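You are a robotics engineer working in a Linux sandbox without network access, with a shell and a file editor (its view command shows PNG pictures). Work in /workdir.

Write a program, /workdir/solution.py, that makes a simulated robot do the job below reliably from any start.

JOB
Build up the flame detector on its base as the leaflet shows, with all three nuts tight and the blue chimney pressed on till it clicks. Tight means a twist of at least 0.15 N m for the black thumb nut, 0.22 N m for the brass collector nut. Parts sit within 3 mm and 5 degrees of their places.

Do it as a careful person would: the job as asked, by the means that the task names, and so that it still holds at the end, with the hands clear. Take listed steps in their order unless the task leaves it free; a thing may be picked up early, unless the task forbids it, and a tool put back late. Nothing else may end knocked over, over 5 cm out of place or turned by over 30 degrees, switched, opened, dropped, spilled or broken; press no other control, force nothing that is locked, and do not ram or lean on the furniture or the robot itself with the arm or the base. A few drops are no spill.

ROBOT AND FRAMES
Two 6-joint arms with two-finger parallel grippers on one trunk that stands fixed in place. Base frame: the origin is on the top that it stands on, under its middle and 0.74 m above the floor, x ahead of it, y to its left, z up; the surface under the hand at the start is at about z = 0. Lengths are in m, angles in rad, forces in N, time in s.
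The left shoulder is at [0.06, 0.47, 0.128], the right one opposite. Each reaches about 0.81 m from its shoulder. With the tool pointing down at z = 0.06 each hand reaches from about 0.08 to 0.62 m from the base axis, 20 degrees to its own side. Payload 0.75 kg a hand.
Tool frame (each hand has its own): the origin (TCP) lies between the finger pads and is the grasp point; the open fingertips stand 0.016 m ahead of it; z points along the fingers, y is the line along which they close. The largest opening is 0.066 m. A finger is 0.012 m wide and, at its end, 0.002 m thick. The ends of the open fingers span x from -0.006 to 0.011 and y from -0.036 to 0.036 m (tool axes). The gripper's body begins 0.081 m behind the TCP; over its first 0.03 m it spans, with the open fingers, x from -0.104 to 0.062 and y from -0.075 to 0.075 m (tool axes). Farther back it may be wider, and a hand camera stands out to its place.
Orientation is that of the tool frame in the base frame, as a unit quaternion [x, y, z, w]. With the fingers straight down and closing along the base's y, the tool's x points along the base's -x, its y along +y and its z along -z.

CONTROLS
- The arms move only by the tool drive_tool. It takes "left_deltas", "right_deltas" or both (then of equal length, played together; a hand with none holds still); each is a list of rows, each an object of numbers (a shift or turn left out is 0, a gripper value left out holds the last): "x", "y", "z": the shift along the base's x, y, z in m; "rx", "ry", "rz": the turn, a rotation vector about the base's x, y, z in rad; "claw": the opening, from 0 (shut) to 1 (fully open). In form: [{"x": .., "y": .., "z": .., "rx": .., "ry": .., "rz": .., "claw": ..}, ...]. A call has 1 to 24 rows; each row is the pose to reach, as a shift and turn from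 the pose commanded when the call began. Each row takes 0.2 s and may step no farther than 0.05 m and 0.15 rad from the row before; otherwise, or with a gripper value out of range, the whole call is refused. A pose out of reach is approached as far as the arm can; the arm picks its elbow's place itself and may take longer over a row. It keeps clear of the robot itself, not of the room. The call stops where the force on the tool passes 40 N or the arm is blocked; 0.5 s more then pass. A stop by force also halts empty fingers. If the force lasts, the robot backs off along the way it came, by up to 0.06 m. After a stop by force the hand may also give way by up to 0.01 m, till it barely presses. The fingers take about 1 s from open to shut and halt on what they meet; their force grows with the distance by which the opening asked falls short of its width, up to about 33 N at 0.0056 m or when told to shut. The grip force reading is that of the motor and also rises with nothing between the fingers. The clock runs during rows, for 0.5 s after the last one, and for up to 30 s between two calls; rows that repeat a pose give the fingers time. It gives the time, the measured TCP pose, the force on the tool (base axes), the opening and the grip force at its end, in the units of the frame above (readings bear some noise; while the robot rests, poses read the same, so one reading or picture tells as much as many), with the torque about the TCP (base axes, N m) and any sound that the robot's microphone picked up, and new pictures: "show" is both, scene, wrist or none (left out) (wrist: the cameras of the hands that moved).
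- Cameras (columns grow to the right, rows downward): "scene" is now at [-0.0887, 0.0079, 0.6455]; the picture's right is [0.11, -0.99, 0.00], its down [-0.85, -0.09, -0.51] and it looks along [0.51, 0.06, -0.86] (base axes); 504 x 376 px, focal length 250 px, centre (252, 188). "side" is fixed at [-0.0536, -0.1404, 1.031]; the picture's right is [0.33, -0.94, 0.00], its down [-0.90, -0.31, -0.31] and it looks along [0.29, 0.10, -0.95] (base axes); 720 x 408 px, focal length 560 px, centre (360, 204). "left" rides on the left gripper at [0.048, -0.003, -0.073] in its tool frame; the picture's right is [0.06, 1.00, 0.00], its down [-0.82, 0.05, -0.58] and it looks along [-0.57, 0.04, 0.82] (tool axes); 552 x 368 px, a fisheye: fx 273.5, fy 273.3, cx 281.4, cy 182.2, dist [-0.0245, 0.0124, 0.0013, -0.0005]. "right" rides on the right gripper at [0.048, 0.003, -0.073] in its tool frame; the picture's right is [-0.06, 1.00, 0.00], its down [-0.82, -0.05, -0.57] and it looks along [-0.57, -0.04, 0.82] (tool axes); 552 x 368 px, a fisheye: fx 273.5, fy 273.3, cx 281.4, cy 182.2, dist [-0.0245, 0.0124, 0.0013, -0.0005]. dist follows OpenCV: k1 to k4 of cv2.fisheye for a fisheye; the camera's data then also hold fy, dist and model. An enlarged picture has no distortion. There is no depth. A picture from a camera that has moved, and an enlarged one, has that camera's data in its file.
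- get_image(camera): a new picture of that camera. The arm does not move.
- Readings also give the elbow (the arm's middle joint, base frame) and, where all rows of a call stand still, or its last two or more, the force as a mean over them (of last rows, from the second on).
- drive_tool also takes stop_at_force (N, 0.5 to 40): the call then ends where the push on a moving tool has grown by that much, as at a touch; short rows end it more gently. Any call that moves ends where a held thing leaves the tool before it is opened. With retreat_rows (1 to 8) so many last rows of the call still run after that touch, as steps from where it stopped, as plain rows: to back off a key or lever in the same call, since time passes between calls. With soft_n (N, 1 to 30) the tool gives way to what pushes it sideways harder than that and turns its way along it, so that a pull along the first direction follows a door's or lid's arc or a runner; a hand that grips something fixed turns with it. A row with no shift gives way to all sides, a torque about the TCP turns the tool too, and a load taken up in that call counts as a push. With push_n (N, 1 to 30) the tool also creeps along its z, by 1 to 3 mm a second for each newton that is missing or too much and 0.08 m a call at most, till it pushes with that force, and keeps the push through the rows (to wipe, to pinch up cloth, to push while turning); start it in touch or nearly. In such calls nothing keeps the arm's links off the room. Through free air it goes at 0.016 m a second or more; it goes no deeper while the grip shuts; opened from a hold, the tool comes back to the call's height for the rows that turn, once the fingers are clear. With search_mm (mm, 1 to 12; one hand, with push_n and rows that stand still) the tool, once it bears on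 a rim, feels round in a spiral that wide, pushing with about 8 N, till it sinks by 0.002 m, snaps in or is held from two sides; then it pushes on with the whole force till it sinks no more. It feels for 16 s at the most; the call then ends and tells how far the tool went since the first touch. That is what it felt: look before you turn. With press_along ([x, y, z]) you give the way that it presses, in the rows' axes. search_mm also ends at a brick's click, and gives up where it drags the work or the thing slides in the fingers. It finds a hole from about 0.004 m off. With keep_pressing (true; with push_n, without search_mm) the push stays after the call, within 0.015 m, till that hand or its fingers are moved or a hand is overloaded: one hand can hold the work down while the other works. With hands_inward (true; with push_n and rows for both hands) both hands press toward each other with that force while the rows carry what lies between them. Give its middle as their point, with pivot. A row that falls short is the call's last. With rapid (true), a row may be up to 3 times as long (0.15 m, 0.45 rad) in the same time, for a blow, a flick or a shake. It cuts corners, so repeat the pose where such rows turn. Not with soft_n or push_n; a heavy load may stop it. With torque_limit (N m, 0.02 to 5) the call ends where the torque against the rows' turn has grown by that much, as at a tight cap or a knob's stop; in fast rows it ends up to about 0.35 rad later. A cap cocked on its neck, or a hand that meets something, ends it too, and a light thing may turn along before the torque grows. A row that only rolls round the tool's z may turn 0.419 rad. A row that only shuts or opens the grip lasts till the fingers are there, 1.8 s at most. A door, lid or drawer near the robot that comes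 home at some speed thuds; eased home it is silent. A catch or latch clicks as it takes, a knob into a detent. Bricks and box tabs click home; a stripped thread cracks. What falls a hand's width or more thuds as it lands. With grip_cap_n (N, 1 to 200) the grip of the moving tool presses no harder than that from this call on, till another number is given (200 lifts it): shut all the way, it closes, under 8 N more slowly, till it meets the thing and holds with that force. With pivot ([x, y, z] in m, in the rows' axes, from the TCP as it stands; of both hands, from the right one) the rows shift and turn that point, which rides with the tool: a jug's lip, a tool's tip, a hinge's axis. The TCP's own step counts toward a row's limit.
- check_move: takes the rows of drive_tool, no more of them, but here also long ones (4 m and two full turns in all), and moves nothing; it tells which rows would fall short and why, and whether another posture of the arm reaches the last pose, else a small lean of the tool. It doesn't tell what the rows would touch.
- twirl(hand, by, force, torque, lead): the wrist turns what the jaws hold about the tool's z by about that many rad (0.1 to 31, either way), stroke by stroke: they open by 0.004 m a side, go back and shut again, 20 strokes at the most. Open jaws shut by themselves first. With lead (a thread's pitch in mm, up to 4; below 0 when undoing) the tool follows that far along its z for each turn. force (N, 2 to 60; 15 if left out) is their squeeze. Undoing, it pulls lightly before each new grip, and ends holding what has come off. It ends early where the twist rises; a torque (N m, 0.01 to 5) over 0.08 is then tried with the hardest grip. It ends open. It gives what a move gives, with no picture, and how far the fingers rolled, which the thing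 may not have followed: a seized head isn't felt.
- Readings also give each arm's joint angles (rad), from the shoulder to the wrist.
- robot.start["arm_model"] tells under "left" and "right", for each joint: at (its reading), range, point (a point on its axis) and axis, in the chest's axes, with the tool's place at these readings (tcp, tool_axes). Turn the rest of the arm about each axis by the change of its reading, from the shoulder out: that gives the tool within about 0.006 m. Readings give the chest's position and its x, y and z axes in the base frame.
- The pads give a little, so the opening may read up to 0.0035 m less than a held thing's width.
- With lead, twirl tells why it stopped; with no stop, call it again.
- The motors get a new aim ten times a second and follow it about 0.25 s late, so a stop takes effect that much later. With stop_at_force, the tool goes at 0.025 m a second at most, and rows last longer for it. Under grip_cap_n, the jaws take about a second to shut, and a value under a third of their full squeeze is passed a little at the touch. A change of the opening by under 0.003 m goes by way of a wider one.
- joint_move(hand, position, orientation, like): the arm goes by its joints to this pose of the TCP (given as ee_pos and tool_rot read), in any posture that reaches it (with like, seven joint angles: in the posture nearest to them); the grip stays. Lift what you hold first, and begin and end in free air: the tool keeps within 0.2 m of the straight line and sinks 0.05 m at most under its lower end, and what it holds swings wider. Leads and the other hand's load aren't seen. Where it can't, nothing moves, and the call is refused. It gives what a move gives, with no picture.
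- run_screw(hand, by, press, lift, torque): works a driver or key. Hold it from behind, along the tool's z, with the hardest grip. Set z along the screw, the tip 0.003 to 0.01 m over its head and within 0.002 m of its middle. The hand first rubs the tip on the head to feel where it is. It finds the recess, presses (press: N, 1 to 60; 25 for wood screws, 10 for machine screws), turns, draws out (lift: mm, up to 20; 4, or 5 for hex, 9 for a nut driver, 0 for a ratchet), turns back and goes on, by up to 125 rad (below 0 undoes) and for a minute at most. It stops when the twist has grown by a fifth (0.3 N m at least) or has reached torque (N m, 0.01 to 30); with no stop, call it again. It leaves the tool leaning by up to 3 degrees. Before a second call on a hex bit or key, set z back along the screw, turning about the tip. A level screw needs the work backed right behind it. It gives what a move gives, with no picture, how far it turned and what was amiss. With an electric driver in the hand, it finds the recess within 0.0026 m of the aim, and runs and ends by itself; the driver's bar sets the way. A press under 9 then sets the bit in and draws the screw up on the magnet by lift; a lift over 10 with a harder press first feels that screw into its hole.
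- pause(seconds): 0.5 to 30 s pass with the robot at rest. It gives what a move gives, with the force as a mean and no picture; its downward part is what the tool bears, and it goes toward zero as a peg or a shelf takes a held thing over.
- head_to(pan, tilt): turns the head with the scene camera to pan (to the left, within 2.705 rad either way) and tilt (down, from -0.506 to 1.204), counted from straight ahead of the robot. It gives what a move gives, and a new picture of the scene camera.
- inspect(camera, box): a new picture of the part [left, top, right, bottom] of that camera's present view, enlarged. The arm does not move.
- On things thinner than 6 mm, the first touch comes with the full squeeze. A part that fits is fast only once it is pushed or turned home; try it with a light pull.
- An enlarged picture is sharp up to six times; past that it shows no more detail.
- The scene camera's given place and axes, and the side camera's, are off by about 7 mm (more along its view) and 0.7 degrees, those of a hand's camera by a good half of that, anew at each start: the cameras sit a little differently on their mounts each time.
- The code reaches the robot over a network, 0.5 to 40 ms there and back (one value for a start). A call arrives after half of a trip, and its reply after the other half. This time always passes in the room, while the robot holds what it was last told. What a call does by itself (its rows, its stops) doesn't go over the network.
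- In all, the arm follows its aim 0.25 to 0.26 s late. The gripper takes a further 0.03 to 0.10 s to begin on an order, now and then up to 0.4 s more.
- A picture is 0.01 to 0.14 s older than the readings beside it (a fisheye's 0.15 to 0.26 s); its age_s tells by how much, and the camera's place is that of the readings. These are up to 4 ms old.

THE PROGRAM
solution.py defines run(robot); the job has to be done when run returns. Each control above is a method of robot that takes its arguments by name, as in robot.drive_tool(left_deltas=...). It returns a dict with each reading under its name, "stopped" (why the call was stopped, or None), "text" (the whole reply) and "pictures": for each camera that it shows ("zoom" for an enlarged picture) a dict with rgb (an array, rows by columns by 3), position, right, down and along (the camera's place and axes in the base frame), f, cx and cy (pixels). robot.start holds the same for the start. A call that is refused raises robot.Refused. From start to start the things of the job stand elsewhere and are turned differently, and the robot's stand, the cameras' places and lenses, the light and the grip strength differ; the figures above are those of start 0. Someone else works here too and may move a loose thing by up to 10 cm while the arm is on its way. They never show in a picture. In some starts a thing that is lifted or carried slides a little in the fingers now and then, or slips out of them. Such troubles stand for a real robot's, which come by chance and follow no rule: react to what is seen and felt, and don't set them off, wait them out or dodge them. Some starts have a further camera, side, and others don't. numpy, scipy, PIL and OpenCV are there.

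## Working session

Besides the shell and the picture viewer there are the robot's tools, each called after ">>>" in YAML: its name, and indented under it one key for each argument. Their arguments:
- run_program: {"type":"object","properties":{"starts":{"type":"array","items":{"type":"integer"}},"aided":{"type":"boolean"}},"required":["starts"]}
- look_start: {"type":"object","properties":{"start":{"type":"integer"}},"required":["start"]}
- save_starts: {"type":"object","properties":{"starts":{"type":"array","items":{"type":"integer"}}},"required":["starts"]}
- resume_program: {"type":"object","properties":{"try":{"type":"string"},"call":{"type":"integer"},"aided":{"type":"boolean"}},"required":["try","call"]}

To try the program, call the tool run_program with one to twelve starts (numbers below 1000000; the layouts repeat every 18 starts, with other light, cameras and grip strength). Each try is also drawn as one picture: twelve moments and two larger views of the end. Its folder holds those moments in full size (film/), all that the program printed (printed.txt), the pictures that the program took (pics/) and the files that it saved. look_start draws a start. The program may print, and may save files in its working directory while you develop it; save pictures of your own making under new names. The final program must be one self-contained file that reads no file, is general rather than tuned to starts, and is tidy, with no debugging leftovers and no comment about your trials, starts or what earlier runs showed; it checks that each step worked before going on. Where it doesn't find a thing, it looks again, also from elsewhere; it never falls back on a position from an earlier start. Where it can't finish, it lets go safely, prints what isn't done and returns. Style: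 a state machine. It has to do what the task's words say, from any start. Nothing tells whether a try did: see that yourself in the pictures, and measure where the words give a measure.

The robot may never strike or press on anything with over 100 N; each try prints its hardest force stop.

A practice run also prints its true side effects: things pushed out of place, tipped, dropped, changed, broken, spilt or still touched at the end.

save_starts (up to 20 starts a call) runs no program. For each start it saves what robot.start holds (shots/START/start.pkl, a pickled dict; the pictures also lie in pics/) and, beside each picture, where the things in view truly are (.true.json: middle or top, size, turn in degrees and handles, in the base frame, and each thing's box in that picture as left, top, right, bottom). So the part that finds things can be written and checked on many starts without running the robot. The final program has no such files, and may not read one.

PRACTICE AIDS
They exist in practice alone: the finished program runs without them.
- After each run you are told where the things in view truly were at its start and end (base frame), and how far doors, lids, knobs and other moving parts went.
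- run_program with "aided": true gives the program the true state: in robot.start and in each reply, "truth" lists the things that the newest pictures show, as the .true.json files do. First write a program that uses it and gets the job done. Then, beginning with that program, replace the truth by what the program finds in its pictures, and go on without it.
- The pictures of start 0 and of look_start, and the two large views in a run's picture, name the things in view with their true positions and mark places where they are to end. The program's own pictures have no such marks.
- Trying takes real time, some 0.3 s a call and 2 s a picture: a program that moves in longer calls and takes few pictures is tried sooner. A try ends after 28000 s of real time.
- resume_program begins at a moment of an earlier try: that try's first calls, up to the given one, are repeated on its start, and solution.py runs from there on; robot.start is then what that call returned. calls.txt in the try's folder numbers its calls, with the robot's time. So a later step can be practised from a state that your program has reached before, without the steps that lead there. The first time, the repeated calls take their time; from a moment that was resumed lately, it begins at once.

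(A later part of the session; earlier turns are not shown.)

```bash
cd /workdir && wc -l src/*.py dev/*.py
```

```text
   292 src/a_geometry.py
   148 src/b_parts.py
   229 src/c_vision.py
   198 src/d_arm.py
   328 src/e_plan.py
   152 src/f_scene.py
   513 src/g_job.py
    22 dev/again.py
    31 dev/aided.py
    28 dev/armerr.py
    11 dev/armerr2.py
    40 dev/armerr3.py
    19 dev/band.py
    21 dev/data.py
    46 dev/dimfit.py
    39 dev/e1.py
    36 dev/e2.py
    38 dev/e3.py
    79 dev/e4.py
   134 dev/e5.py
   110 dev/e5lib.py
    23 dev/e6.py
    70 dev/e7.py
    84 dev/hooks.py
    20 dev/lag.py
    29 dev/lib.py
    34 dev/m_all.py
    16 dev/m_base.py
    24 dev/m_base2.py
    27 dev/m_finger.py
    43 dev/m_finger2.py
    32 dev/m_jet.py
    20 dev/m_jet2.py
    50 dev/m_parts.py
    26 dev/record.py
     9 dev/resume.py
    16 dev/scenes.py
    21 dev/t_lying.py
    19 dev/t_plan.py
    27 dev/t_scene.py
    55 dev/xlib.py
  3159 total
```

```bash
cd /workdir && cat src/a_geometry.py src/b_parts.py
```

```text
from functools import lru_cache

import cv2
import numpy as np
from scipy.ndimage import median_filter
from scipy.optimize import least_squares
from scipy.spatial import ConvexHull
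from scipy.spatial.transform import Rotation

MM = 0.001
DEG = np.pi / 180
X, Y, Z = np.eye(3)


# ---------------------------------------------------------------------------
# Poses (4 x 4 matrices)
# ---------------------------------------------------------------------------

def unit(v):
    return np.asarray(v, float) / (np.linalg.norm(v) + 1e-12)


def rot(vector):
    return Rotation.from_rotvec(np.array(vector, float)).as_matrix()


def rotvec(R):
    return Rotation.from_matrix(R).as_rotvec()


def pose(p=(0, 0, 0), R=np.eye(3)):
    T = np.eye(4)
    T[:3, :3], T[:3, 3] = R, p
    return T


def inv(T):
    return pose(-T[:3, :3].T @ T[:3, 3], T[:3, :3].T)


def apply(T, points):
    return np.asarray(points, float) @ T[:3, :3].T + T[:3, 3]


def shifted(T, shift):
    return pose(T[:3, 3] + shift, T[:3, :3])


def nudged(T, step):
    """T shifted by step[:3] and turned about its own origin by step[3:]."""
    return pose(T[:3, 3] + step[:3], rot(step[3:]) @ T[:3, :3])


def gap(T, goal):
    """The step that takes T to goal."""
    return np.r_[goal[:3, 3] - T[:3, 3], rotvec(goal[:3, :3] @ T[:3, :3].T)]


def angle(a, b):
    return np.arctan2(np.linalg.norm(np.cross(a, b)), np.dot(a, b))


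def swing(a, b):
    """The shortest rotation that turns direction a into direction b."""
    axis = np.cross(unit(a), unit(b))
    if np.linalg.norm(axis) < 1e-6:
        axis = np.cross(a, [0.6, 0.8, 0.01])
    return rot(unit(axis) * angle(a, b))


def wrap(a):
    return (a + np.pi) % (2 * np.pi) - np.pi


def heading(v):
    return np.arctan2(v[1], v[0])


def level(direction):
    return np.array([np.cos(direction), np.sin(direction), 0.0])


def about_z(a):
    return np.array([[np.cos(a), -np.sin(a), 0], [np.sin(a), np.cos(a), 0], [0, 0, 1]])


def about_y(a):
    return np.array([[np.cos(a), 0, np.sin(a)], [0, 1, 0], [-np.sin(a), 0, np.cos(a)]])


def all_round(count):
    return np.arange(count) * 2 * np.pi / count


def grid(*axes):
    return np.stack(np.meshgrid(*axes), -1).reshape(-1, len(axes)).astype(float)


def length(v):
    return float(np.linalg.norm(v))


def levelled(T, z):
    return pose([T[0, 3], T[1, 3], z], about_z(heading(T[:3, 0])))


# ---------------------------------------------------------------------------
# Solids: each gives the edges that an eye would see, what it hides and how far points are from it
# ---------------------------------------------------------------------------

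def segment(a, b, spacing):
    count = max(1, int(np.linalg.norm(b - a) / spacing))
    along = (np.arange(count)[:, None] + 0.5) / count
    return a + along * (b - a), np.tile(unit(b - a), (count, 1))


def circle(centre, radius, spacing):
    count = max(8, int(2 * np.pi * radius / spacing))
    a = (np.arange(count) + 0.5) * 2 * np.pi / count
    c, s, o = np.cos(a), np.sin(a), np.zeros(count)
    return centre + radius * np.c_[c, s, o], np.c_[-s, c, o]


def joined(pieces):
    pieces = pieces or [(np.zeros((0, 3)), np.zeros((0, 3)))]
    return np.vstack([p for p, _ in pieces]), np.vstack([d for _, d in pieces])


class Turned:
    """A solid of revolution about z. The closed outline is given as (radius, z) in mm,
    anticlockwise; a third entry marks a corner that shows no edge."""

    def __init__(self, outline):
        self.outline = np.array([corner[:2] for corner in outline], float) * MM
        self.sharp = [len(corner) == 2 and corner[0] > 0 for corner in outline]
        radius, heights = self.outline[:, 0].max(), self.outline[:, 1]
        self.corners = grid([-radius, radius], [-radius, radius], [heights.min(), heights.max()])

    def edges(self, eye, spacing):
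        pieces = [circle(z * Z, r, spacing) for (r, z), sharp in zip(self.outline, self.sharp) if sharp]
        reach, towards = np.hypot(eye[0], eye[1]), heading(eye)
        for (r0, z0), (r1, z1) in zip(self.outline, np.roll(self.outline, -1, 0)):
            if z1 - z0 < 1.5 * MM or min(r0, r1) == 0:
                continue
            radius_at_eye = r0 + (r1 - r0) * (eye[2] - z0) / (z1 - z0)
            if abs(radius_at_eye) < reach:
                for side in (-1, 1):
                    out = level(towards + side * np.arccos(radius_at_eye / reach))
                    pieces.append(segment(r0 * out + z0 * Z, r1 * out + z1 * Z, spacing))
        return joined(pieces)

    def hides(self, points, eye):
        ray = eye - points
        ray /= np.linalg.norm(ray, axis=1)[:, None]
        ray[:, 2] += 1e-9
        (r0, z0), (r1, z1) = self.outline.T, np.roll(self.outline, -1, 0).T
        px, py, pz, dx, dy, dz = [v[:, None] for v in (*points.T, *ray.T)]
        flat, near = np.abs(z1 - z0) < 1e-7, 0.35 * MM
        t = (z0[flat] - pz) / dz
        r = np.hypot(px + t * dx, py + t * dy)
        hit = ((t > near) & (r > np.minimum(r0, r1)[flat]) & (r < np.maximum(r0, r1)[flat])).any(1)
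        r0, z0, r1, z1 = r0[~flat], z0[~flat], r1[~flat], z1[~flat]
        slope = (r1 - r0) / (z1 - z0)
        here = r0 + slope * (pz - z0)
        a = dx ** 2 + dy ** 2 - (slope * dz) ** 2 + 1e-12
        b = px * dx + py * dy - here * slope * dz
        disc = b ** 2 - a * (px ** 2 + py ** 2 - here ** 2)
        for side in (-1, 1):
            t = (-b + side * np.sqrt(np.maximum(disc, 0))) / a
            z = pz + t * dz
            hit |= ((disc > 1e-12) & (t > near) & (z > np.minimum(z0, z1)) & (z < np.maximum(z0, z1))).any(1)
        return hit

    def distance(self, points):
        (r0, z0), (r1, z1) = self.outline.T, np.roll(self.outline, -1, 0).T
        rising = z1 > z0
        out = np.hypot(points[:, :1], points[:, 1:2]) - np.maximum(r0, r1)[rising]
        beyond = np.maximum(z0[rising] - points[:, 2:], points[:, 2:] - z1[rising])
        return (np.hypot(out.clip(0), beyond.clip(0)) + np.maximum(out, beyond).clip(None, 0)).min(1)


class Convex:
    """A solid bounded by planes: normals . x <= limits."""

    def crossed(self, points, rays, shrink):
        speed = rays @ self.normals.T + 1e-15
        t = (self.limits - shrink - points @ self.normals.T) / speed
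        return np.where(speed < 0, t, 0).max(1).clip(0) < np.where(speed > 0, t, 1).min(1).clip(None, 1)

    def distance(self, points):
        return (points @ self.normals.T - self.limits).max(1)


class Prism(Convex):
    """A convex polygon (anticlockwise, mm) drawn out along z, with through holes (x, y, radius)."""

    def __init__(self, corners, bottom, top, holes=(), foot_shows=True):
        self.plan = np.array(corners, float) * MM
        self.bottom, self.top, self.foot_shows = bottom * MM, top * MM, foot_shows
        self.corners = np.array([(*corner, z) for corner in self.plan for z in (self.bottom, self.top)])
        self.holes = np.array(holes, float).reshape(-1, 3) * MM
        side = np.roll(self.plan, -1, 0) - self.plan
        out = np.c_[side[:, 1], -side[:, 0], np.zeros(len(side))] / np.linalg.norm(side, axis=1)[:, None]
        self.normals = np.vstack([out, Z, -Z])
        self.limits = np.r_[(out[:, :2] * self.plan).sum(1), self.top, -self.bottom]

    def edges(self, eye, spacing):
        pieces = []
        for a, b in zip(self.plan, np.roll(self.plan, -1, 0)):
            pieces.append(segment(np.r_[a, self.top], np.r_[b, self.top], spacing))
            if self.foot_shows or eye[2] < self.bottom:
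                pieces.append(segment(np.r_[a, self.bottom], np.r_[b, self.bottom], spacing))
            if self.top - self.bottom > 3 * MM:
                pieces.append(segment(np.r_[a, self.bottom], np.r_[a, self.top], spacing))
        face = self.top if eye[2] > self.top else self.bottom
        pieces += [circle(np.array([x, y, face]), r, spacing / 2) for x, y, r in self.holes]
        return joined(pieces)

    def hides(self, points, eye):
        ray = eye - points
        hit = self.crossed(points, ray, 0.05 * MM)
        ends = [points[:, :2] + ray[:, :2] * np.maximum((z - points[:, 2:]) / (ray[:, 2:] + 1e-12), 0)
                for z in (self.bottom, self.top)]
        for x, y, r in self.holes:
            hit &= np.maximum(*[np.hypot(e[:, 0] - x, e[:, 1] - y) for e in ends]) > r + 0.02 * MM
        return hit


class Hull(Convex):
    """The convex hull of corners (mm), with the edges between the given pairs of them."""

    def __init__(self, corners, pairs=()):
        self.corners, self.pairs = np.array(corners, float) * MM, pairs
        faces = ConvexHull(self.corners).equations
        self.normals, self.limits = faces[:, :3], -faces[:, 3]

    def edges(self, eye, spacing):
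        return joined([segment(self.corners[a], self.corners[b], spacing) for a, b in self.pairs])

    def hides(self, points, eye):
        return self.crossed(points, eye - points, 0.2 * MM)


def rectangle(x0, x1, y0, y1):
    return [(x0, y0), (x1, y0), (x1, y1), (x0, y1)]


def hexagon(radius):
    return [radius * level(k * np.pi / 3)[:2] for k in range(6)]


def cylinder(radius, bottom, top):
    return Turned([(0, bottom), (radius, bottom), (radius, top), (0, top)])


class Body:
    """Solids that move together, each with its pose in the body's frame."""

    def __init__(self, *members):
        self.members = [m if isinstance(m, tuple) else (m, np.eye(4)) for m in members]
        self.corners = np.vstack([apply(T, solid.corners) for solid, T in self.members])

    def edges(self, eye, spacing):
        pieces = []
        for solid, T in self.members:
            points, directions = solid.edges(apply(inv(T), eye), spacing)
            pieces.append((apply(T, points), directions @ T[:3, :3].T))
        return joined(pieces)

    def hides(self, points, eye):
        hit = np.zeros(len(points), bool)
        for solid, T in self.members:
            back = inv(T)
            hit |= solid.hides(apply(back, points), apply(back, eye))
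        return hit

    def distance(self, points):
        return np.min([solid.distance(apply(inv(T), points)) for solid, T in self.members], axis=0)


class Screen:
    """A solid that hides what lies behind it but whose own edges are not used."""

    def __init__(self, solid):
        self.hides, self.distance, self.corners = solid.hides, solid.distance, solid.corners

    def edges(self, eye, spacing):
        return joined([])


def at(x=0.0, y=0.0, z=0.0, R=np.eye(3)):
    return pose(np.array([x, y, z]) * MM, R)


# ---------------------------------------------------------------------------
# The things of the job (mm; each stands on its origin with z up, as it is fitted)
# ---------------------------------------------------------------------------

STUDS = [(8, -48), (8, 48)]
STUD_HOLES = [(x, y, 3.75) for x, y in STUDS]
STUD = Turned([(0, 40), (3, 40), (3, 55), (2, 56), (0, 56)])
GAS_FITTING = Screen(Prism(rectangle(-43, -20, -6, 6), 16, 30))
BASE = Body(Prism(rectangle(-45, 45, -80, 80), 0, 10), Prism(rectangle(-25, 25, -60, 60), 10, 40),
            Turned([(3.3, 40, 0), (8, 40), (8, 47.6), (7.6, 48), (4.3, 48), (3.3, 47)]),
            *[(STUD, at(x, y)) for x, y in STUDS], (GAS_FITTING, at(0, 28)), (GAS_FITTING, at(0, -28)))
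BASE_FEET = 4 * MM

BOARD = Prism(rectangle(-80, 80, -110, 110), 0, 10)
HOUSING_BOARD = Body(BOARD, (cylinder(8, 10, 25), at(0, -75)), Screen(Prism(rectangle(-54, -18, -12, 88), 10, 18)))
COLLECTOR_BOARD = Body(BOARD, (cylinder(11, 10, 32), at(42, 69)))
BOARD_LABEL = Prism(rectangle(-79, -61, -80, 48), 9, 10)

POLE = Body(cylinder(52, 0, 6), Screen(cylinder(44, 0, 30)), Screen(cylinder(24, 0, 560)))
FOOT_PLATE = [107 * level(a + np.pi / 8)[:2] for a in all_round(8)]
ARM_FOOT = Body(Prism(FOOT_PLATE, 0, 7), Screen(Turned([(0, 7), (80, 7), (80, 17), (60, 30), (60, 170), (0, 170)])),
                Screen(Prism(rectangle(-260, -60, -62, 62), 0, 60)))


# Colours, as ranges of the logarithms of brightness (against the picture's usual), of red to green and of green to blue.
RED = (-9, 9), (0.4, 9), (-9, 9)
YELLOW = (-9, 9), (-9, 0.4), (0.35, 9)
BLUE = (-9, 9), (-9, -0.2), (-9, -0.28)
BLACK = (-9, -0.4), (-0.25, 0.35), (-0.25, 0.35)
WHITE = (0.22, 9), (-0.15, 0.15), (-0.2, 0.2)
STEEL = (-0.9, 9), (-0.3, 0.3), (-0.3, 0.3)


class Kind:
    """A sort of part. The fingers take it where it is width wide, at the height grip_at, with their tips one of the
    depths past that point and the point this far aside of the tool's axis. Flats are the headings of its flat sides."""

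    def __init__(self, name, colour, body, width, grip_at, depths, aside=2, flats=(), keyed=False, two_ended=False):
        self.name, self.colour, self.body = name, np.array(colour), body
        self.flats, self.keyed, self.two_ended = np.array(flats), keyed, two_ended
        self.width, self.aside, self.depths = width * MM, aside * MM, np.array(depths) * MM
        self.waist = grip_at * MM * Z
        self.points = body.edges(-np.ones(3), 4 * MM)[0]
        low, high = self.points.min(0), self.points.max(0)
        self.middle, self.radius = (low + high) / 2, length(high - low) / 2
        self.end_over_end = pose(2 * self.middle[2] * Z, np.diag([1.0, -1.0, -1.0]))

    def off_flat(self, direction):
        """The turn from this heading to the nearest flat side."""
        return min(wrap(self.flats - direction), key=abs, default=0.0)

    def upright(self, T):
        """The same pose, with the upper end of a two-ended part called its top."""
        return T @ self.end_over_end if self.two_ended and T[2, 2] < -0.3 else T

    def spins(self, T):
        """The pose turned about the part's axis in the ways that look different, for a part with a hexagon."""
        return [T @ pose(R=about_z(a)) for a in np.array([0, -10, 10, -20, 20, 30]) * DEG][:6 if self is JET else 1]

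    def posed(self, middle, tilt, direction, spin=0.0):
        """The pose with its middle here and its axis tilted towards the direction."""
        R = about_z(direction) @ about_y(tilt) @ about_z(spin)
        return pose(middle - R @ self.middle, R)

    def ways_to_lie(self, middle, count):
        """Poses in which the part may have come to rest: on an end, on its side, or leaning on an edge."""
        if self.keyed:
            return [self.posed(middle, tilt, direction) for direction in all_round(3 * count)
                    for tilt in ((0,) if self.two_ended else (0, 105 * DEG, -105 * DEG))]
        ends = [self.posed(middle, tilt, 0) for tilt in ((0,) if self.two_ended else (0, np.pi))]
        tilts = (40, 90) if self.two_ended else (25, 55, 82, 98)
        return [U for T in ends for U in self.spins(T)] + [
            self.posed(middle, tilt * DEG, direction, np.pi / 2) for tilt in tilts for direction in all_round(count)]


JET = Kind("flame jet", STEEL, Body(
    Turned([(0, 0.8), (3, 0.8), (3, 20, 0), (0, 20)]), Prism(hexagon(5.54), 20, 31),
    Hull([(*corner, z) for z, radius in ((31, 5.54), (31.5, 5)) for corner in hexagon(radius)],
         [(6 + k, 6 + (k + 1) % 6) for k in range(6)]),
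    Turned([(0, 31), (2, 31.5), (1.2, 36, 0), (1.2, 40), (0, 40)])),
    width=10, grip_at=27, depths=(5, 3), flats=all_round(6) + np.pi / 6)
GASKET = Kind("red gasket", RED, Body(
    Prism(rectangle(-23, 23, -58, 58), 0, 2, STUD_HOLES + [(0, 0, 8.75)], foot_shows=False)),
    width=46, grip_at=1, depths=(4, 1), flats=(0, np.pi), keyed=True, two_ended=True)
HOUSING = Kind("detector housing", STEEL, Body(
    Prism(rectangle(-23, 23, -58, 58), 0, 5, STUD_HOLES),
    Turned([(9.5, 5, 0), (15, 5), (15, 51), (14, 52), (11.8, 52), (11.2, 51.2), (11.2, 46), (9.5, 46)]),
    Screen(Prism(rectangle(-32, -12, -5, 5), 17, 30))),
    width=30, grip_at=42, depths=(8, 5), keyed=True)
THUMB_NUT = Kind("black thumb nut", BLACK, Body(
    Turned([(3, 0), (7, 0), (7, 4, 0), (10.9, 4), (10.9, 13.5, 0), (10.43, 14), (4.3, 14), (3.05, 14)])),
    width=21.6, grip_at=9.5, depths=(4,), aside=0)
INSULATOR = Kind("white insulator", WHITE, Body(
    Turned([(7.1, 0), (10.4, 0), (10.8, 0.4), (10.8, 11.6), (10.4, 12), (7.1, 12), (6.3, 11.2), (6.3, 0.8)])),
    width=21.6, grip_at=8.5, depths=(3,), two_ended=True)
TUBE = Kind("collector tube", STEEL, Body(
    Turned([(4.8, 0, 0), (6, 0.6), (6, 37.5, 0), (10.5, 37.5), (10.5, 39.5), (6, 39.5), (6, 64.2), (5.4, 65),
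            (4.8, 65)])),
    width=12, grip_at=52, depths=(8, 4))
BRASS_NUT = Kind("brass collector nut", YELLOW, Body(
    Turned([(15.4, 0), (18, 0), (18, 14.5, 0), (18.9, 14.6), (18.9, 33.5, 0), (18, 34), (7.2, 34), (7.2, 30),
            (15.4, 30, 0)])),
    width=38, grip_at=25, depths=(7,), aside=0)
CHIMNEY = Kind("blue chimney", BLUE, Body(
    Turned([(6.3, 0), (12, 0), (12, 4), (10, 6), (10, 27.5), (9.5, 28), (6.3, 28)])),
    width=20, grip_at=17, depths=(7, 4))


class Step:
    """A step of the leaflet. Heights over the base: of the part's seat, of where it may be let go, of where it meets
    its mate (the part of an earlier step, or the base) and of where it is clear of all that stands beneath it.
    A twist or a click makes it fast."""

    def __init__(self, kind, seat, let_go, entry, clear=0, mate=None, place=(0, 0), twist=0.0, clicks=False):
        self.kind, self.mate, self.twist, self.clicks = kind, mate, twist, clicks
        self.seat, self.let_go, self.entry, self.clear = at(*place, seat), let_go * MM, entry * MM, max(clear, entry) * MM

    def raised(self, z):
        return pose([*self.seat[:2, 3], z])


STEPS = [Step(JET, 28, 30, 48),
         Step(GASKET, 40, 45, 56, clear=68),
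         Step(HOUSING, 42, 42, 56, clear=68),
         Step(THUMB_NUT, 47, 53, 56, place=STUDS[0], twist=0.15),
         Step(THUMB_NUT, 47, 53, 56, place=STUDS[1], twist=0.15),
         Step(INSULATOR, 88, 90, 94, mate=2),
         Step(TUBE, 62.5, 63, 100, mate=5),
         Step(INSULATOR, 102, 103, 127.5, mate=6),
         Step(BRASS_NUT, 84, 91, 97.5, clear=127.5, mate=2, twist=0.22),
         Step(CHIMNEY, 118, 120, 127.5, mate=6, clicks=True)]


class Thing:
    """A part and where it is; one that is caught on the assembly need not lie on anything."""

    def __init__(self, kind, T, caught=False):
        self.kind, self.T, self.caught = kind, T, caught

    @property
    def middle(self):
        return apply(self.T, self.kind.middle)

    @property
    def points(self):
        return apply(self.T, self.kind.points)
```

```bash
cd /workdir && cat src/c_vision.py src/d_arm.py
```

```text
# ---------------------------------------------------------------------------
# Fitting solids to the edges in a picture
# ---------------------------------------------------------------------------

FAINT = 0.07
EDGE_NOISE = 1.5


def camera_pose(picture):
    axes = np.column_stack([picture["right"], picture["down"], picture["along"]])
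    return pose(picture["position"], Rotation.from_matrix(axes).as_matrix())


class View:
    """An enlarged (pinhole) picture with the pose of its camera."""

    def __init__(self, picture, T):
        self.T, self.f, self.rgb = T, picture["f"], picture["rgb"]
        self.centre = np.array([picture["cx"], picture["cy"]]) - 0.5
        self.size = np.array(self.rgb.shape[1::-1])
        self.light = np.log(self.rgb.astype(np.float32) + 30)
        self.cache = {}

    @property
    def eye(self):
        return self.T[:3, 3]

    def project(self, points):
        local = apply(inv(self.T), points)
        return self.centre + self.f * local[..., :2] / np.maximum(local[..., 2:], 1e-3)

    def ray(self, pixel):
        return self.T[:3, :3] @ np.r_[(np.asarray(pixel) - self.centre) / self.f, 1]

    def depth(self, point):
        return (point - self.eye) @ self.T[:3, 2]

    def on_level(self, pixel, z):
        ray = self.ray(pixel)
        return self.eye + ray * (z - self.eye[2]) / ray[2]

    def coloured(self, colour):
        """Where the picture has this colour."""
        if "tones" not in self.cache:
            red, green, blue = cv2.split(cv2.blur(self.light, (3, 3)))
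            brightness = (red + green + blue) / 3
            self.cache["tones"] = np.dstack([brightness - np.median(brightness), red - green, green - blue])
        return ((self.cache["tones"] > colour[:, 0]) & (self.cache["tones"] < colour[:, 1])).all(2)

    def covered(self, body, T, grow=0):
        """Where the body stands in the picture, grown by so many pixels."""
        eye, mask = apply(inv(T), self.eye), np.zeros(self.size[::-1], np.uint8)
        pixels = self.project(apply(T, body.corners))
        low, high = np.clip([pixels.min(0) - 3, pixels.max(0) + 3], 0, self.size).astype(int)
        if (high - low).min() > 2:
            count = np.minimum((high - low) // 2, 110)
            spots = grid(*[low[k] - 0.5 + (np.arange(count[k]) + 0.5) * (high - low)[k] / count[k] for k in (0, 1)])
            rays = np.c_[(spots - self.centre) / self.f, np.ones(len(spots))]
            hit = body.hides(apply(inv(T) @ self.T, 1.2 * rays), eye).reshape(count[::-1])
            mask[low[1]:high[1], low[0]:high[0]] = cv2.resize(hit.astype(np.uint8), tuple(high - low))
        return cv2.dilate(mask, np.ones((2 * grow + 1,) * 2)) > 0

    def slopes(self, blur):
        """Brightness slopes along columns and rows, scaled so that a step reads as its height."""
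        if blur not in self.cache:
            soft = cv2.GaussianBlur(self.light, (0, 0), blur)
            scale = np.hypot(blur, 1.0) * 2.5 / 8
            self.cache[blur] = [cv2.Sobel(soft, cv2.CV_32F, *d, scale=scale) for d in ((1, 0), (0, 1))]
        return self.cache[blur]

    def directions(self, shrink):
        """Edge directions as doubled angles, near unit length on any clear edge."""
        if ("directions", shrink) not in self.cache:
            gx, gy = self.slopes(max(0.8, 0.45 * shrink))
            field = np.dstack([(gx * gx - gy * gy).mean(2), (2 * gx * gy).mean(2)])
            field /= (gx * gx + gy * gy).mean(2)[..., None] + FAINT ** 2
            if shrink > 1:
                rows, columns = self.size[::-1] // shrink * shrink
                field = cv2.resize(field[:rows, :columns], None, fx=1 / shrink, fy=1 / shrink,
                                   interpolation=cv2.INTER_AREA)
            self.cache["directions", shrink] = field
        return self.cache["directions", shrink]


def outline(view, body, T, screens=(), step=5.0, clip=True):
    """The body's visible edge points: their places, pixels and normals in the picture."""
    eye = apply(inv(T), view.eye)
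    points, directions = body.edges(eye, step * max(view.depth(T[:3, 3]), 0.03) / view.f)
    seen = ~body.hides(points, eye)
    points, directions = apply(T, points[seen]), directions[seen] @ T[:3, :3].T
    pixels = view.project(points)
    along = view.project(points + 1e-5 * directions) - pixels
    stretch = np.linalg.norm(along, axis=1)
    seen = stretch > 0.15 * 1e-5 * view.f / view.depth(T[:3, 3])
    if clip:
        seen &= ((pixels > 2) & (pixels < view.size - 3)).all(1)
    for other, U in screens:
        back = inv(U)
        seen &= ~other.hides(apply(back, points), apply(back, view.eye))
    normals = np.c_[along[:, 1], -along[:, 0]][seen] / stretch[seen, None]
    return points[seen], pixels[seen], normals


def sample(image, pixels):
    pixels = pixels.astype(np.float32)
    return cv2.remap(image, pixels[..., 0], pixels[..., 1], cv2.INTER_LINEAR, borderMode=cv2.BORDER_REPLICATE)


def nearest_edges(view, pixels, normals, reach):
    """Along each normal, the offset (px) of the most likely edge, and how clear it is (0 to 1)."""
    stride = 0.5 if reach <= 3 else 1.0
    offsets = np.arange(-reach - stride, reach + 1.5 * stride, stride)
    spots = pixels[:, None] + offsets[None, :, None] * normals[:, None]
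    gx, gy = [sample(g, spots) for g in view.slopes(0.8 if reach <= 4 else 1.5)]
    nx, ny = normals[:, None, None, 0], normals[:, None, None, 1]
    across, along = ((gx * nx + gy * ny) ** 2).mean(2), ((gy * nx - gx * ny) ** 2).mean(2)
    clear = np.maximum(across - 3 * along, 0) / (across + FAINT ** 2)
    height = np.sqrt(across)
    before, middle, after = height[:, :-2], height[:, 1:-1], height[:, 2:]
    merit = ((middle >= before) & (middle > after)) * clear[:, 1:-1] * middle ** 0.25
    merit *= np.exp(-0.5 * (offsets[1:-1] / (0.6 * reach)) ** 2)
    pick = np.arange(len(pixels)), merit.argmax(1)
    bend = np.minimum(before[pick] - 2 * middle[pick] + after[pick], -1e-6)
    offset = offsets[1:-1][pick[1]] + stride * np.clip(0.5 * (before[pick] - after[pick]) / bend, -0.5, 0.5)
    return offset, clear[:, 1:-1][pick] * (merit[pick] > 0)


def pixel_shifts(view, points, normals):
    """How far each edge point's pixel moves along its normal as the point moves (px per m)."""
    local = apply(inv(view.T), points)
    slope = np.c_[normals, -(normals * local[:, :2]).sum(1) / local[:, 2]] * (view.f / local[:, 2:])
    return slope @ view.T[:3, :3].T


class Fit:
    """A pose and the share of the body's outline that was found there."""

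    def __init__(self, T, support=0.0):
        self.T, self.support = T, support


class Belief:
    """How far a body may be from its expected pose: standard deviations, along these axes, of the place of one of
    its points and of its turn."""

    def __init__(self, shift, turn, axes=np.eye(3), point=np.zeros(3)):
        self.point = point
        self.scale = np.kron(np.eye(2), axes.T) / np.r_[np.broadcast_to(shift, 3), np.broadcast_to(turn, 3)][:, None]

    def stiffness(self, T):
        lever = np.block([[np.eye(3), np.cross(T[:3, :3] @ self.point, np.eye(3))], [np.zeros((3, 3)), np.eye(3)]])
        return lever.T @ self.scale.T @ self.scale @ lever


def fit(views, body, T, belief, screens=(), reaches=(10, 6, 4, 3, 2, 2), expected=None):
    """Draws the body's pose onto the edges in the views, held to the expected pose by the belief."""
    expected = T if expected is None else expected
    stiffness, support = belief.stiffness(expected), 0.0
    for reach in reaches:
        rows, offsets, weights = [], [], []
        for view in views:
            points, pixels, normals = outline(view, body, T, screens)
            if len(points):
                offset, clear = nearest_edges(view, pixels, normals, reach)
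                shifts = pixel_shifts(view, points, normals)
                rows.append(np.c_[shifts, np.cross(points - T[:3, 3], shifts)])
                offsets.append(offset)
                weights.append(clear)
        if sum(map(len, rows)) < 12:
            return Fit(T)
        J, offset, clear = np.vstack(rows), np.concatenate(offsets), np.concatenate(weights)
        step, pull = np.zeros(6), stiffness @ gap(T, expected)
        for scale in np.array([1, 0.5, 0.3, 0.3]) * reach:
            weight = clear / (1 + ((offset - J @ step) / scale) ** 2) ** 2 / (EDGE_NOISE * max(1, reach / 4)) ** 2
            step = np.linalg.solve(J.T @ (weight[:, None] * J) + stiffness, J.T @ (weight * offset) + pull)
        T = nudged(T, step)
        support = np.mean(clear * np.exp(-0.5 * (offset - J @ step) ** 2))
    return Fit(T, support)


def best(fits):
    return max(fits, key=lambda found: found.support)


def slide(view, body, T, radius, screens=(), peaks=1):
    """Slides the body's outline over the picture, up to radius (m) sideways.
    Gives the best places as (score, pose)."""
    _, pixels, normals = outline(view, body, T, screens, clip=False)
    if len(pixels) < 12:
        return []
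    depth = view.depth(T[:3, 3])
    shrink = int(np.clip(np.ptp(pixels, axis=0).max() / 45, 1, 6))
    field = view.directions(shrink)
    reach = int(radius * view.f / depth / shrink) + 1
    cells = np.round((pixels + 0.5) / shrink - 0.5).astype(int)
    low, high = cells.min(0), cells.max(0) + 1
    if (high - low).max() > 600:
        return []
    stencil = np.zeros((*(high - low)[::-1], 2), np.float32)
    doubled = np.c_[normals[:, 0] ** 2 - normals[:, 1] ** 2, 2 * normals[:, 0] * normals[:, 1]]
    np.add.at(stencil, (cells[:, 1] - low[1], cells[:, 0] - low[0]), doubled / len(cells))
    window = cv2.warpAffine(field, np.c_[np.eye(2), reach - low], tuple(high - low + 2 * reach),
                            flags=cv2.INTER_NEAREST)
    scores = cv2.matchTemplate(window, stencil, cv2.TM_CCORR)
    found = []
    for _ in range(peaks):
        _, score, _, place = cv2.minMaxLoc(scores)
        cv2.circle(scores, place, max(3, int((high - low).min() / 5)), -1, -1)
        pixel = view.project(T[:3, 3]) + (np.array(place) - reach) * shrink
        ray, old = view.ray(pixel), T[:3, 3] - view.eye
        found.append((score, pose(view.eye + unit(ray) * np.linalg.norm(old), T[:3, :3])))
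    return found


def locate(view, body, guesses, radius, belief, screens=(), peaks=2, keep=5, adjust=lambda T: T):
    """Finds a body from rough guesses of its pose: slides each, then fits the best few."""
    hits = sorted((hit for T in guesses for hit in slide(view, body, T, radius, screens, peaks)),
                  key=lambda hit: -hit[0])
    fits = []
    for start in [adjust(T) for _, T in hits[:keep]]:
        rough = fit([view], body, start, belief, screens, (12, 8, 6, 4, 3))
        fits.append(fit([view], body, rough.T, belief, screens, (3, 2, 2), start))
    return best(fits + [Fit(guesses[0])])


def nearer_and_farther(view, T, shares=(0.93, 1.0, 1.07)):
    return [pose(view.eye + share * (T[:3, 3] - view.eye), T[:3, :3]) for share in shares]


# ---------------------------------------------------------------------------
# An arm with its gripper and hand camera
# ---------------------------------------------------------------------------

FULL_OPENING = 66 * MM
FINGERTIP = 16 * MM
DOWN = np.diag([-1.0, 1.0, -1.0])
ROW_NAMES = ("x", "y", "z", "rx", "ry", "rz")
JOINT_RANGES = np.array([(-2.9, 2.9), (-1.5, 1.35), (0.4, 2.75), (-1.7, 1.7), (0.25, 2.1), (-2.9, 2.9)])
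JOINT_PLAY = np.array([0.022, 0.045, 0.025, 0.025, 0.025, 0.03])
SLACK = 15 * MM
STRIDE = 30 * MM

# Sections of a finger in the tool frame (mm): z, least and greatest x, inner and outer y from the pad.
FINGER = np.array([(16, -1.6, 8.4, 0, 1.6), (-10, -10.8, 13.5, 2.5, 13.3), (-50, -25, 22, 6, 32), (-81, -25, 22, 6, 32)])


def fingers(opening):
    """Both fingers in the tool frame: their ends with edges, the rest as a screen."""
    solids = []
    for side in (-1, 1):
        end, middle, root = [[(x, side * (y + opening / 2 / MM), z) for y in (y0, y1) for x in (x1, x0)]
                             for z, x0, x1, y0, y1 in FINGER[:3]]
        solids += [Hull(end + middle, [(0, 1), (0, 2), (1, 5), (2, 6)]), Hull(middle + root)]
    return Body(*solids)


@lru_cache(None)
def hand_points(opening):
    """Points on the gripper's outside, in the tool frame."""
    points = [grid(np.linspace(-104, 62, 12), np.linspace(-75, 75, 11), [-81]),
              grid(np.linspace(-104, 62, 7), np.linspace(-75, 75, 7), [-115]),
              grid([35, 48, 62], [-20, 0, 20], [-68]), grid([-45, 0, 45], [-45, 0, 45], [-150, -200])]
    for z in (16, 13, 10, 6, 2, -3, -10, -18, -28, -39, -52, -66):
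        x0, x1, y0, y1 = [np.interp(-z, -FINGER[:, 0], FINGER[:, k]) for k in range(1, 5)]
        across = np.linspace(y0, y1, 3) + opening / 2 / MM
        points.append(grid(np.linspace(x0, x1, 5), np.r_[across, -across], [z]))
    return np.vstack(points) * MM


class Setback(Exception):
    """A step cannot go on as it was begun."""


class Arm:
    """Poses are those of the true tool: the joint readings corrected by the estimated offsets."""

    def __init__(self, robot, side):
        self.robot, self.side = robot, side
        model = robot.start["arm_model"][side]
        shoulder, elbow, wrist, tcp = np.array([model["point"][k] for k in (1, 3, 5)] + [model["tcp"]])
        self.shoulder = shoulder + robot.start["chest position"]
        self.lengths = np.linalg.norm([elbow - shoulder, wrist - elbow, tcp - wrist], axis=1)
        self.offsets, self.clicked = np.zeros(6), False
        self.note(robot.start)
        self.lens = robot.start["pictures"][side]
        self.mount = inv(self.tool) @ camera_pose(self.lens)

    def forward(self, q):
        upper, fore = about_z(q[0]) @ about_y(q[1]), about_z(q[0]) @ about_y(q[1] + q[2])
        R = fore @ about_z(q[3]) @ about_y(q[4]) @ about_z(q[5])
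        return pose(self.shoulder + np.array([upper[:, 2], fore[:, 2], R[:, 2]]).T @ self.lengths, R)

    def joints(self, T):
        upper, fore, hand = self.lengths
        w = T[:3, 3] - hand * T[:3, 2] - self.shoulder
        bend = np.arccos(min(1, (w @ w - upper ** 2 - fore ** 2) / (2 * upper * fore)))
        lean = np.arctan2(np.hypot(w[0], w[1]), w[2]) - np.arctan2(fore * np.sin(bend), upper + fore * np.cos(bend))
        R = (about_z(heading(w)) @ about_y(lean + bend)).T @ T[:3, :3]
        return np.array([heading(w), lean, bend, heading(R[:, 2]), np.arctan2(np.hypot(R[0, 2], R[1, 2]), R[2, 2]),
                         np.arctan2(R[2, 1], -R[2, 0])])

    def leeway(self, q):
        """How far (rad) this posture keeps the joints from the ends of their useful ranges."""
        return min((q - self.offsets - JOINT_RANGES[:, 0]).min(), (JOINT_RANGES[:, 1] - q + self.offsets).min())

    def outward(self, point):
        return heading(point - self.shoulder)

    def note(self, reply):
        def reading(name):
            return reply[f"{self.side}_{name}"]
        self.q = self.joints(pose(reading("ee_pos"), Rotation.from_quat(reading("tool_rot")).as_matrix()))
        self.opening, self.squeeze = reading("grip_width"), reading("grip_force")
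        self.force, self.torque = np.array(reading("contact_force")), np.array(reading("ft_torque"))

    @property
    def tool(self):
        return self.forward(self.q + self.offsets)

    def drive(self, steps, openings=None, **options):
        """One call of rows: steps from the present pose, with one opening for all or one for each."""
        rows = [dict(zip(ROW_NAMES, map(float, step))) for step in steps]
        if openings is not None:
            claws = np.broadcast_to(np.clip(np.array(openings) / FULL_OPENING, 0, 1), len(rows))
            rows = [dict(row, claw=float(claw)) for row, claw in zip(rows, claws)]
        reply = self.robot.drive_tool(**{f"{self.side}_deltas": rows}, **options)
        self.note(reply)
        self.clicked |= "click" in reply["text"]
        if reply["stopped"] and "left the tool" in reply["stopped"]:
            raise Setback("the part slipped out of the fingers")
        return reply

    def line(self, start, goal, pace=STRIDE):
        """Postures along a straight line, with the wrist turning the way its joints allow."""
        q0, q1, shift = self.joints(start), self.joints(goal), (goal - start)[:3, 3]
        count = int(length(shift) / pace) + 1
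        while True:
            poses = [pose(start[:3, 3] + share * shift, self.forward(q0 + share * (q1 - q0))[:3, :3])
                     for share in np.linspace(0, 1, count + 1)]
            if max(length(gap(a, b)[3:]) for a, b in zip(poses, poses[1:])) < 0.12:
                return [self.joints(T) for T in poses[1:]]
            count += 1 + count // 5

    def through(self, poses):
        """Postures from here through these poses, with a short rest at each."""
        postures = []
        for start, goal in zip([self.tool, *poses], poses):
            postures += self.line(start, goal) + [self.joints(goal)]
        return postures

    def play(self, postures, opening=None):
        """Moves through free air along these postures, in as many calls as it takes."""
        while postures:
            count = len(postures) % 22 or 22
            batch = self.line(self.tool, self.forward(postures[0]), 45 * MM) + postures[1:count]
            origin, postures = self.forward(self.q), batch[24:] + postures[count:]
            reply = self.drive([gap(origin, self.forward(q - self.offsets)) for q in batch[:24]], opening)
            if reply["stopped"]:
                raise Setback(f"the {self.side} arm was stopped on its way")

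    def run_up(self, goal):
        """The joint offsets from which every joint meets the goal as it will go on moving on the way down."""
        onward = self.joints(shifted(goal, -2 * MM * Z)) - self.joints(goal)
        moves = np.abs(onward) > 2e-4
        return -np.where(moves, np.sign(onward), 0.8) * np.maximum(np.abs(onward) * 8, JOINT_PLAY)

    def approach(self, goal, via=(), straight=0.0, opening=None):
        """Comes down to the goal, the last stretch straight, with the friction and play of all joints taken up."""
        above = shifted(goal, straight * Z)
        q, back = self.joints(above), self.run_up(above)
        if straight and not via:
            via = [shifted(self.tool, (straight + SLACK) * Z)]
        postures = self.through([*via, self.forward(q + back)]) + [q + share * back for share in (0.7, 0.4, 0.15)]
        self.play(postures + self.line(above, goal, 8 * MM) + [self.joints(goal)] * 2, opening)

    def settle(self, goal, within, tries, straight=0.0, point=np.zeros(3)):
        """Repeats the approach until this point of the tool rests at its goal; each try allows a little more."""
        for attempt in range(tries):
            miss = apply(goal, point) - apply(self.tool, point)
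            if length(miss[:2]) < within * (1 + 0.1 * attempt) and abs(miss[2]) < 2.5 * MM \
                    and length(gap(self.tool, goal)[3:]) < 1.2 * DEG:
                return
            self.approach(goal, straight=straight)

    def push(self, shift, force):
        """Moves straight on by this shift, or until the hand meets this force."""
        count = int(np.clip(length(shift) / MM, 2, 22))
        steps = [np.r_[shift * min(k, count) / count, 0, 0, 0] for k in range(1, count + 2)]
        return self.drive(steps, stop_at_force=force)

    def rise(self, height, way=Z):
        count = int((height + SLACK) / (12 * MM)) + 1
        self.drive([np.r_[way * (height + SLACK) * k / count, 0, 0, 0] for k in range(1, count + 1)])

    def grip(self, opening, force=200):
        self.drive(np.zeros((2, 6)), opening, grip_cap_n=force)

    def look(self, points, margin):
        """An enlarged picture of the hand camera round these points."""
        camera = self.tool @ self.mount
        local = apply(inv(camera), points)
        off_axis = np.arctan2(np.hypot(local[:, 0], local[:, 1]), local[:, 2])
        bent = off_axis * np.polyval([*self.lens["dist"][::-1], 1], off_axis ** 2)
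        pixels = self.lens["f"] * (bent / np.hypot(local[:, 0], local[:, 1]))[:, None] * local[:, :2]
        pixels += self.lens["cx"], self.lens["cy"]
        margin *= self.lens["f"] / np.linalg.norm(local, axis=1).mean()
        size = np.array(self.lens["rgb"].shape[1::-1])
        low, high = np.clip(pixels.min(0) - margin, 0, size), np.clip(pixels.max(0) + margin, 0, size)
        half = np.clip((high - low) / 2, 35, 180)
        centre = np.clip((low + high) / 2, half, size - half)
        reply = self.robot.inspect(camera=self.side, box=[int(v) for v in (*(centre - half), *(centre + half))])
        return View(reply["pictures"]["zoom"], camera)

    def hand(self, opening=None):
        return fingers(self.opening if opening is None else opening), self.tool

    def find_fingers(self):
        """Corrects the camera's place on the hand by where it sees the fingertips."""
        body, T = self.hand()
        view = self.look(apply(T, grid([-0.02, 0.015], [-0.6 * self.opening, 0.6 * self.opening], [0.01])), 8 * MM)
        found = locate(view, body, nearer_and_farther(view, T, (0.9, 0.95, 1, 1.05, 1.1)), 14 * MM,
                       Belief(6 * MM, 0.1 * DEG), peaks=1)
        if found.support > 0.6:
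            self.mount = inv(found.T) @ view.T
        return found.support > 0.6
```

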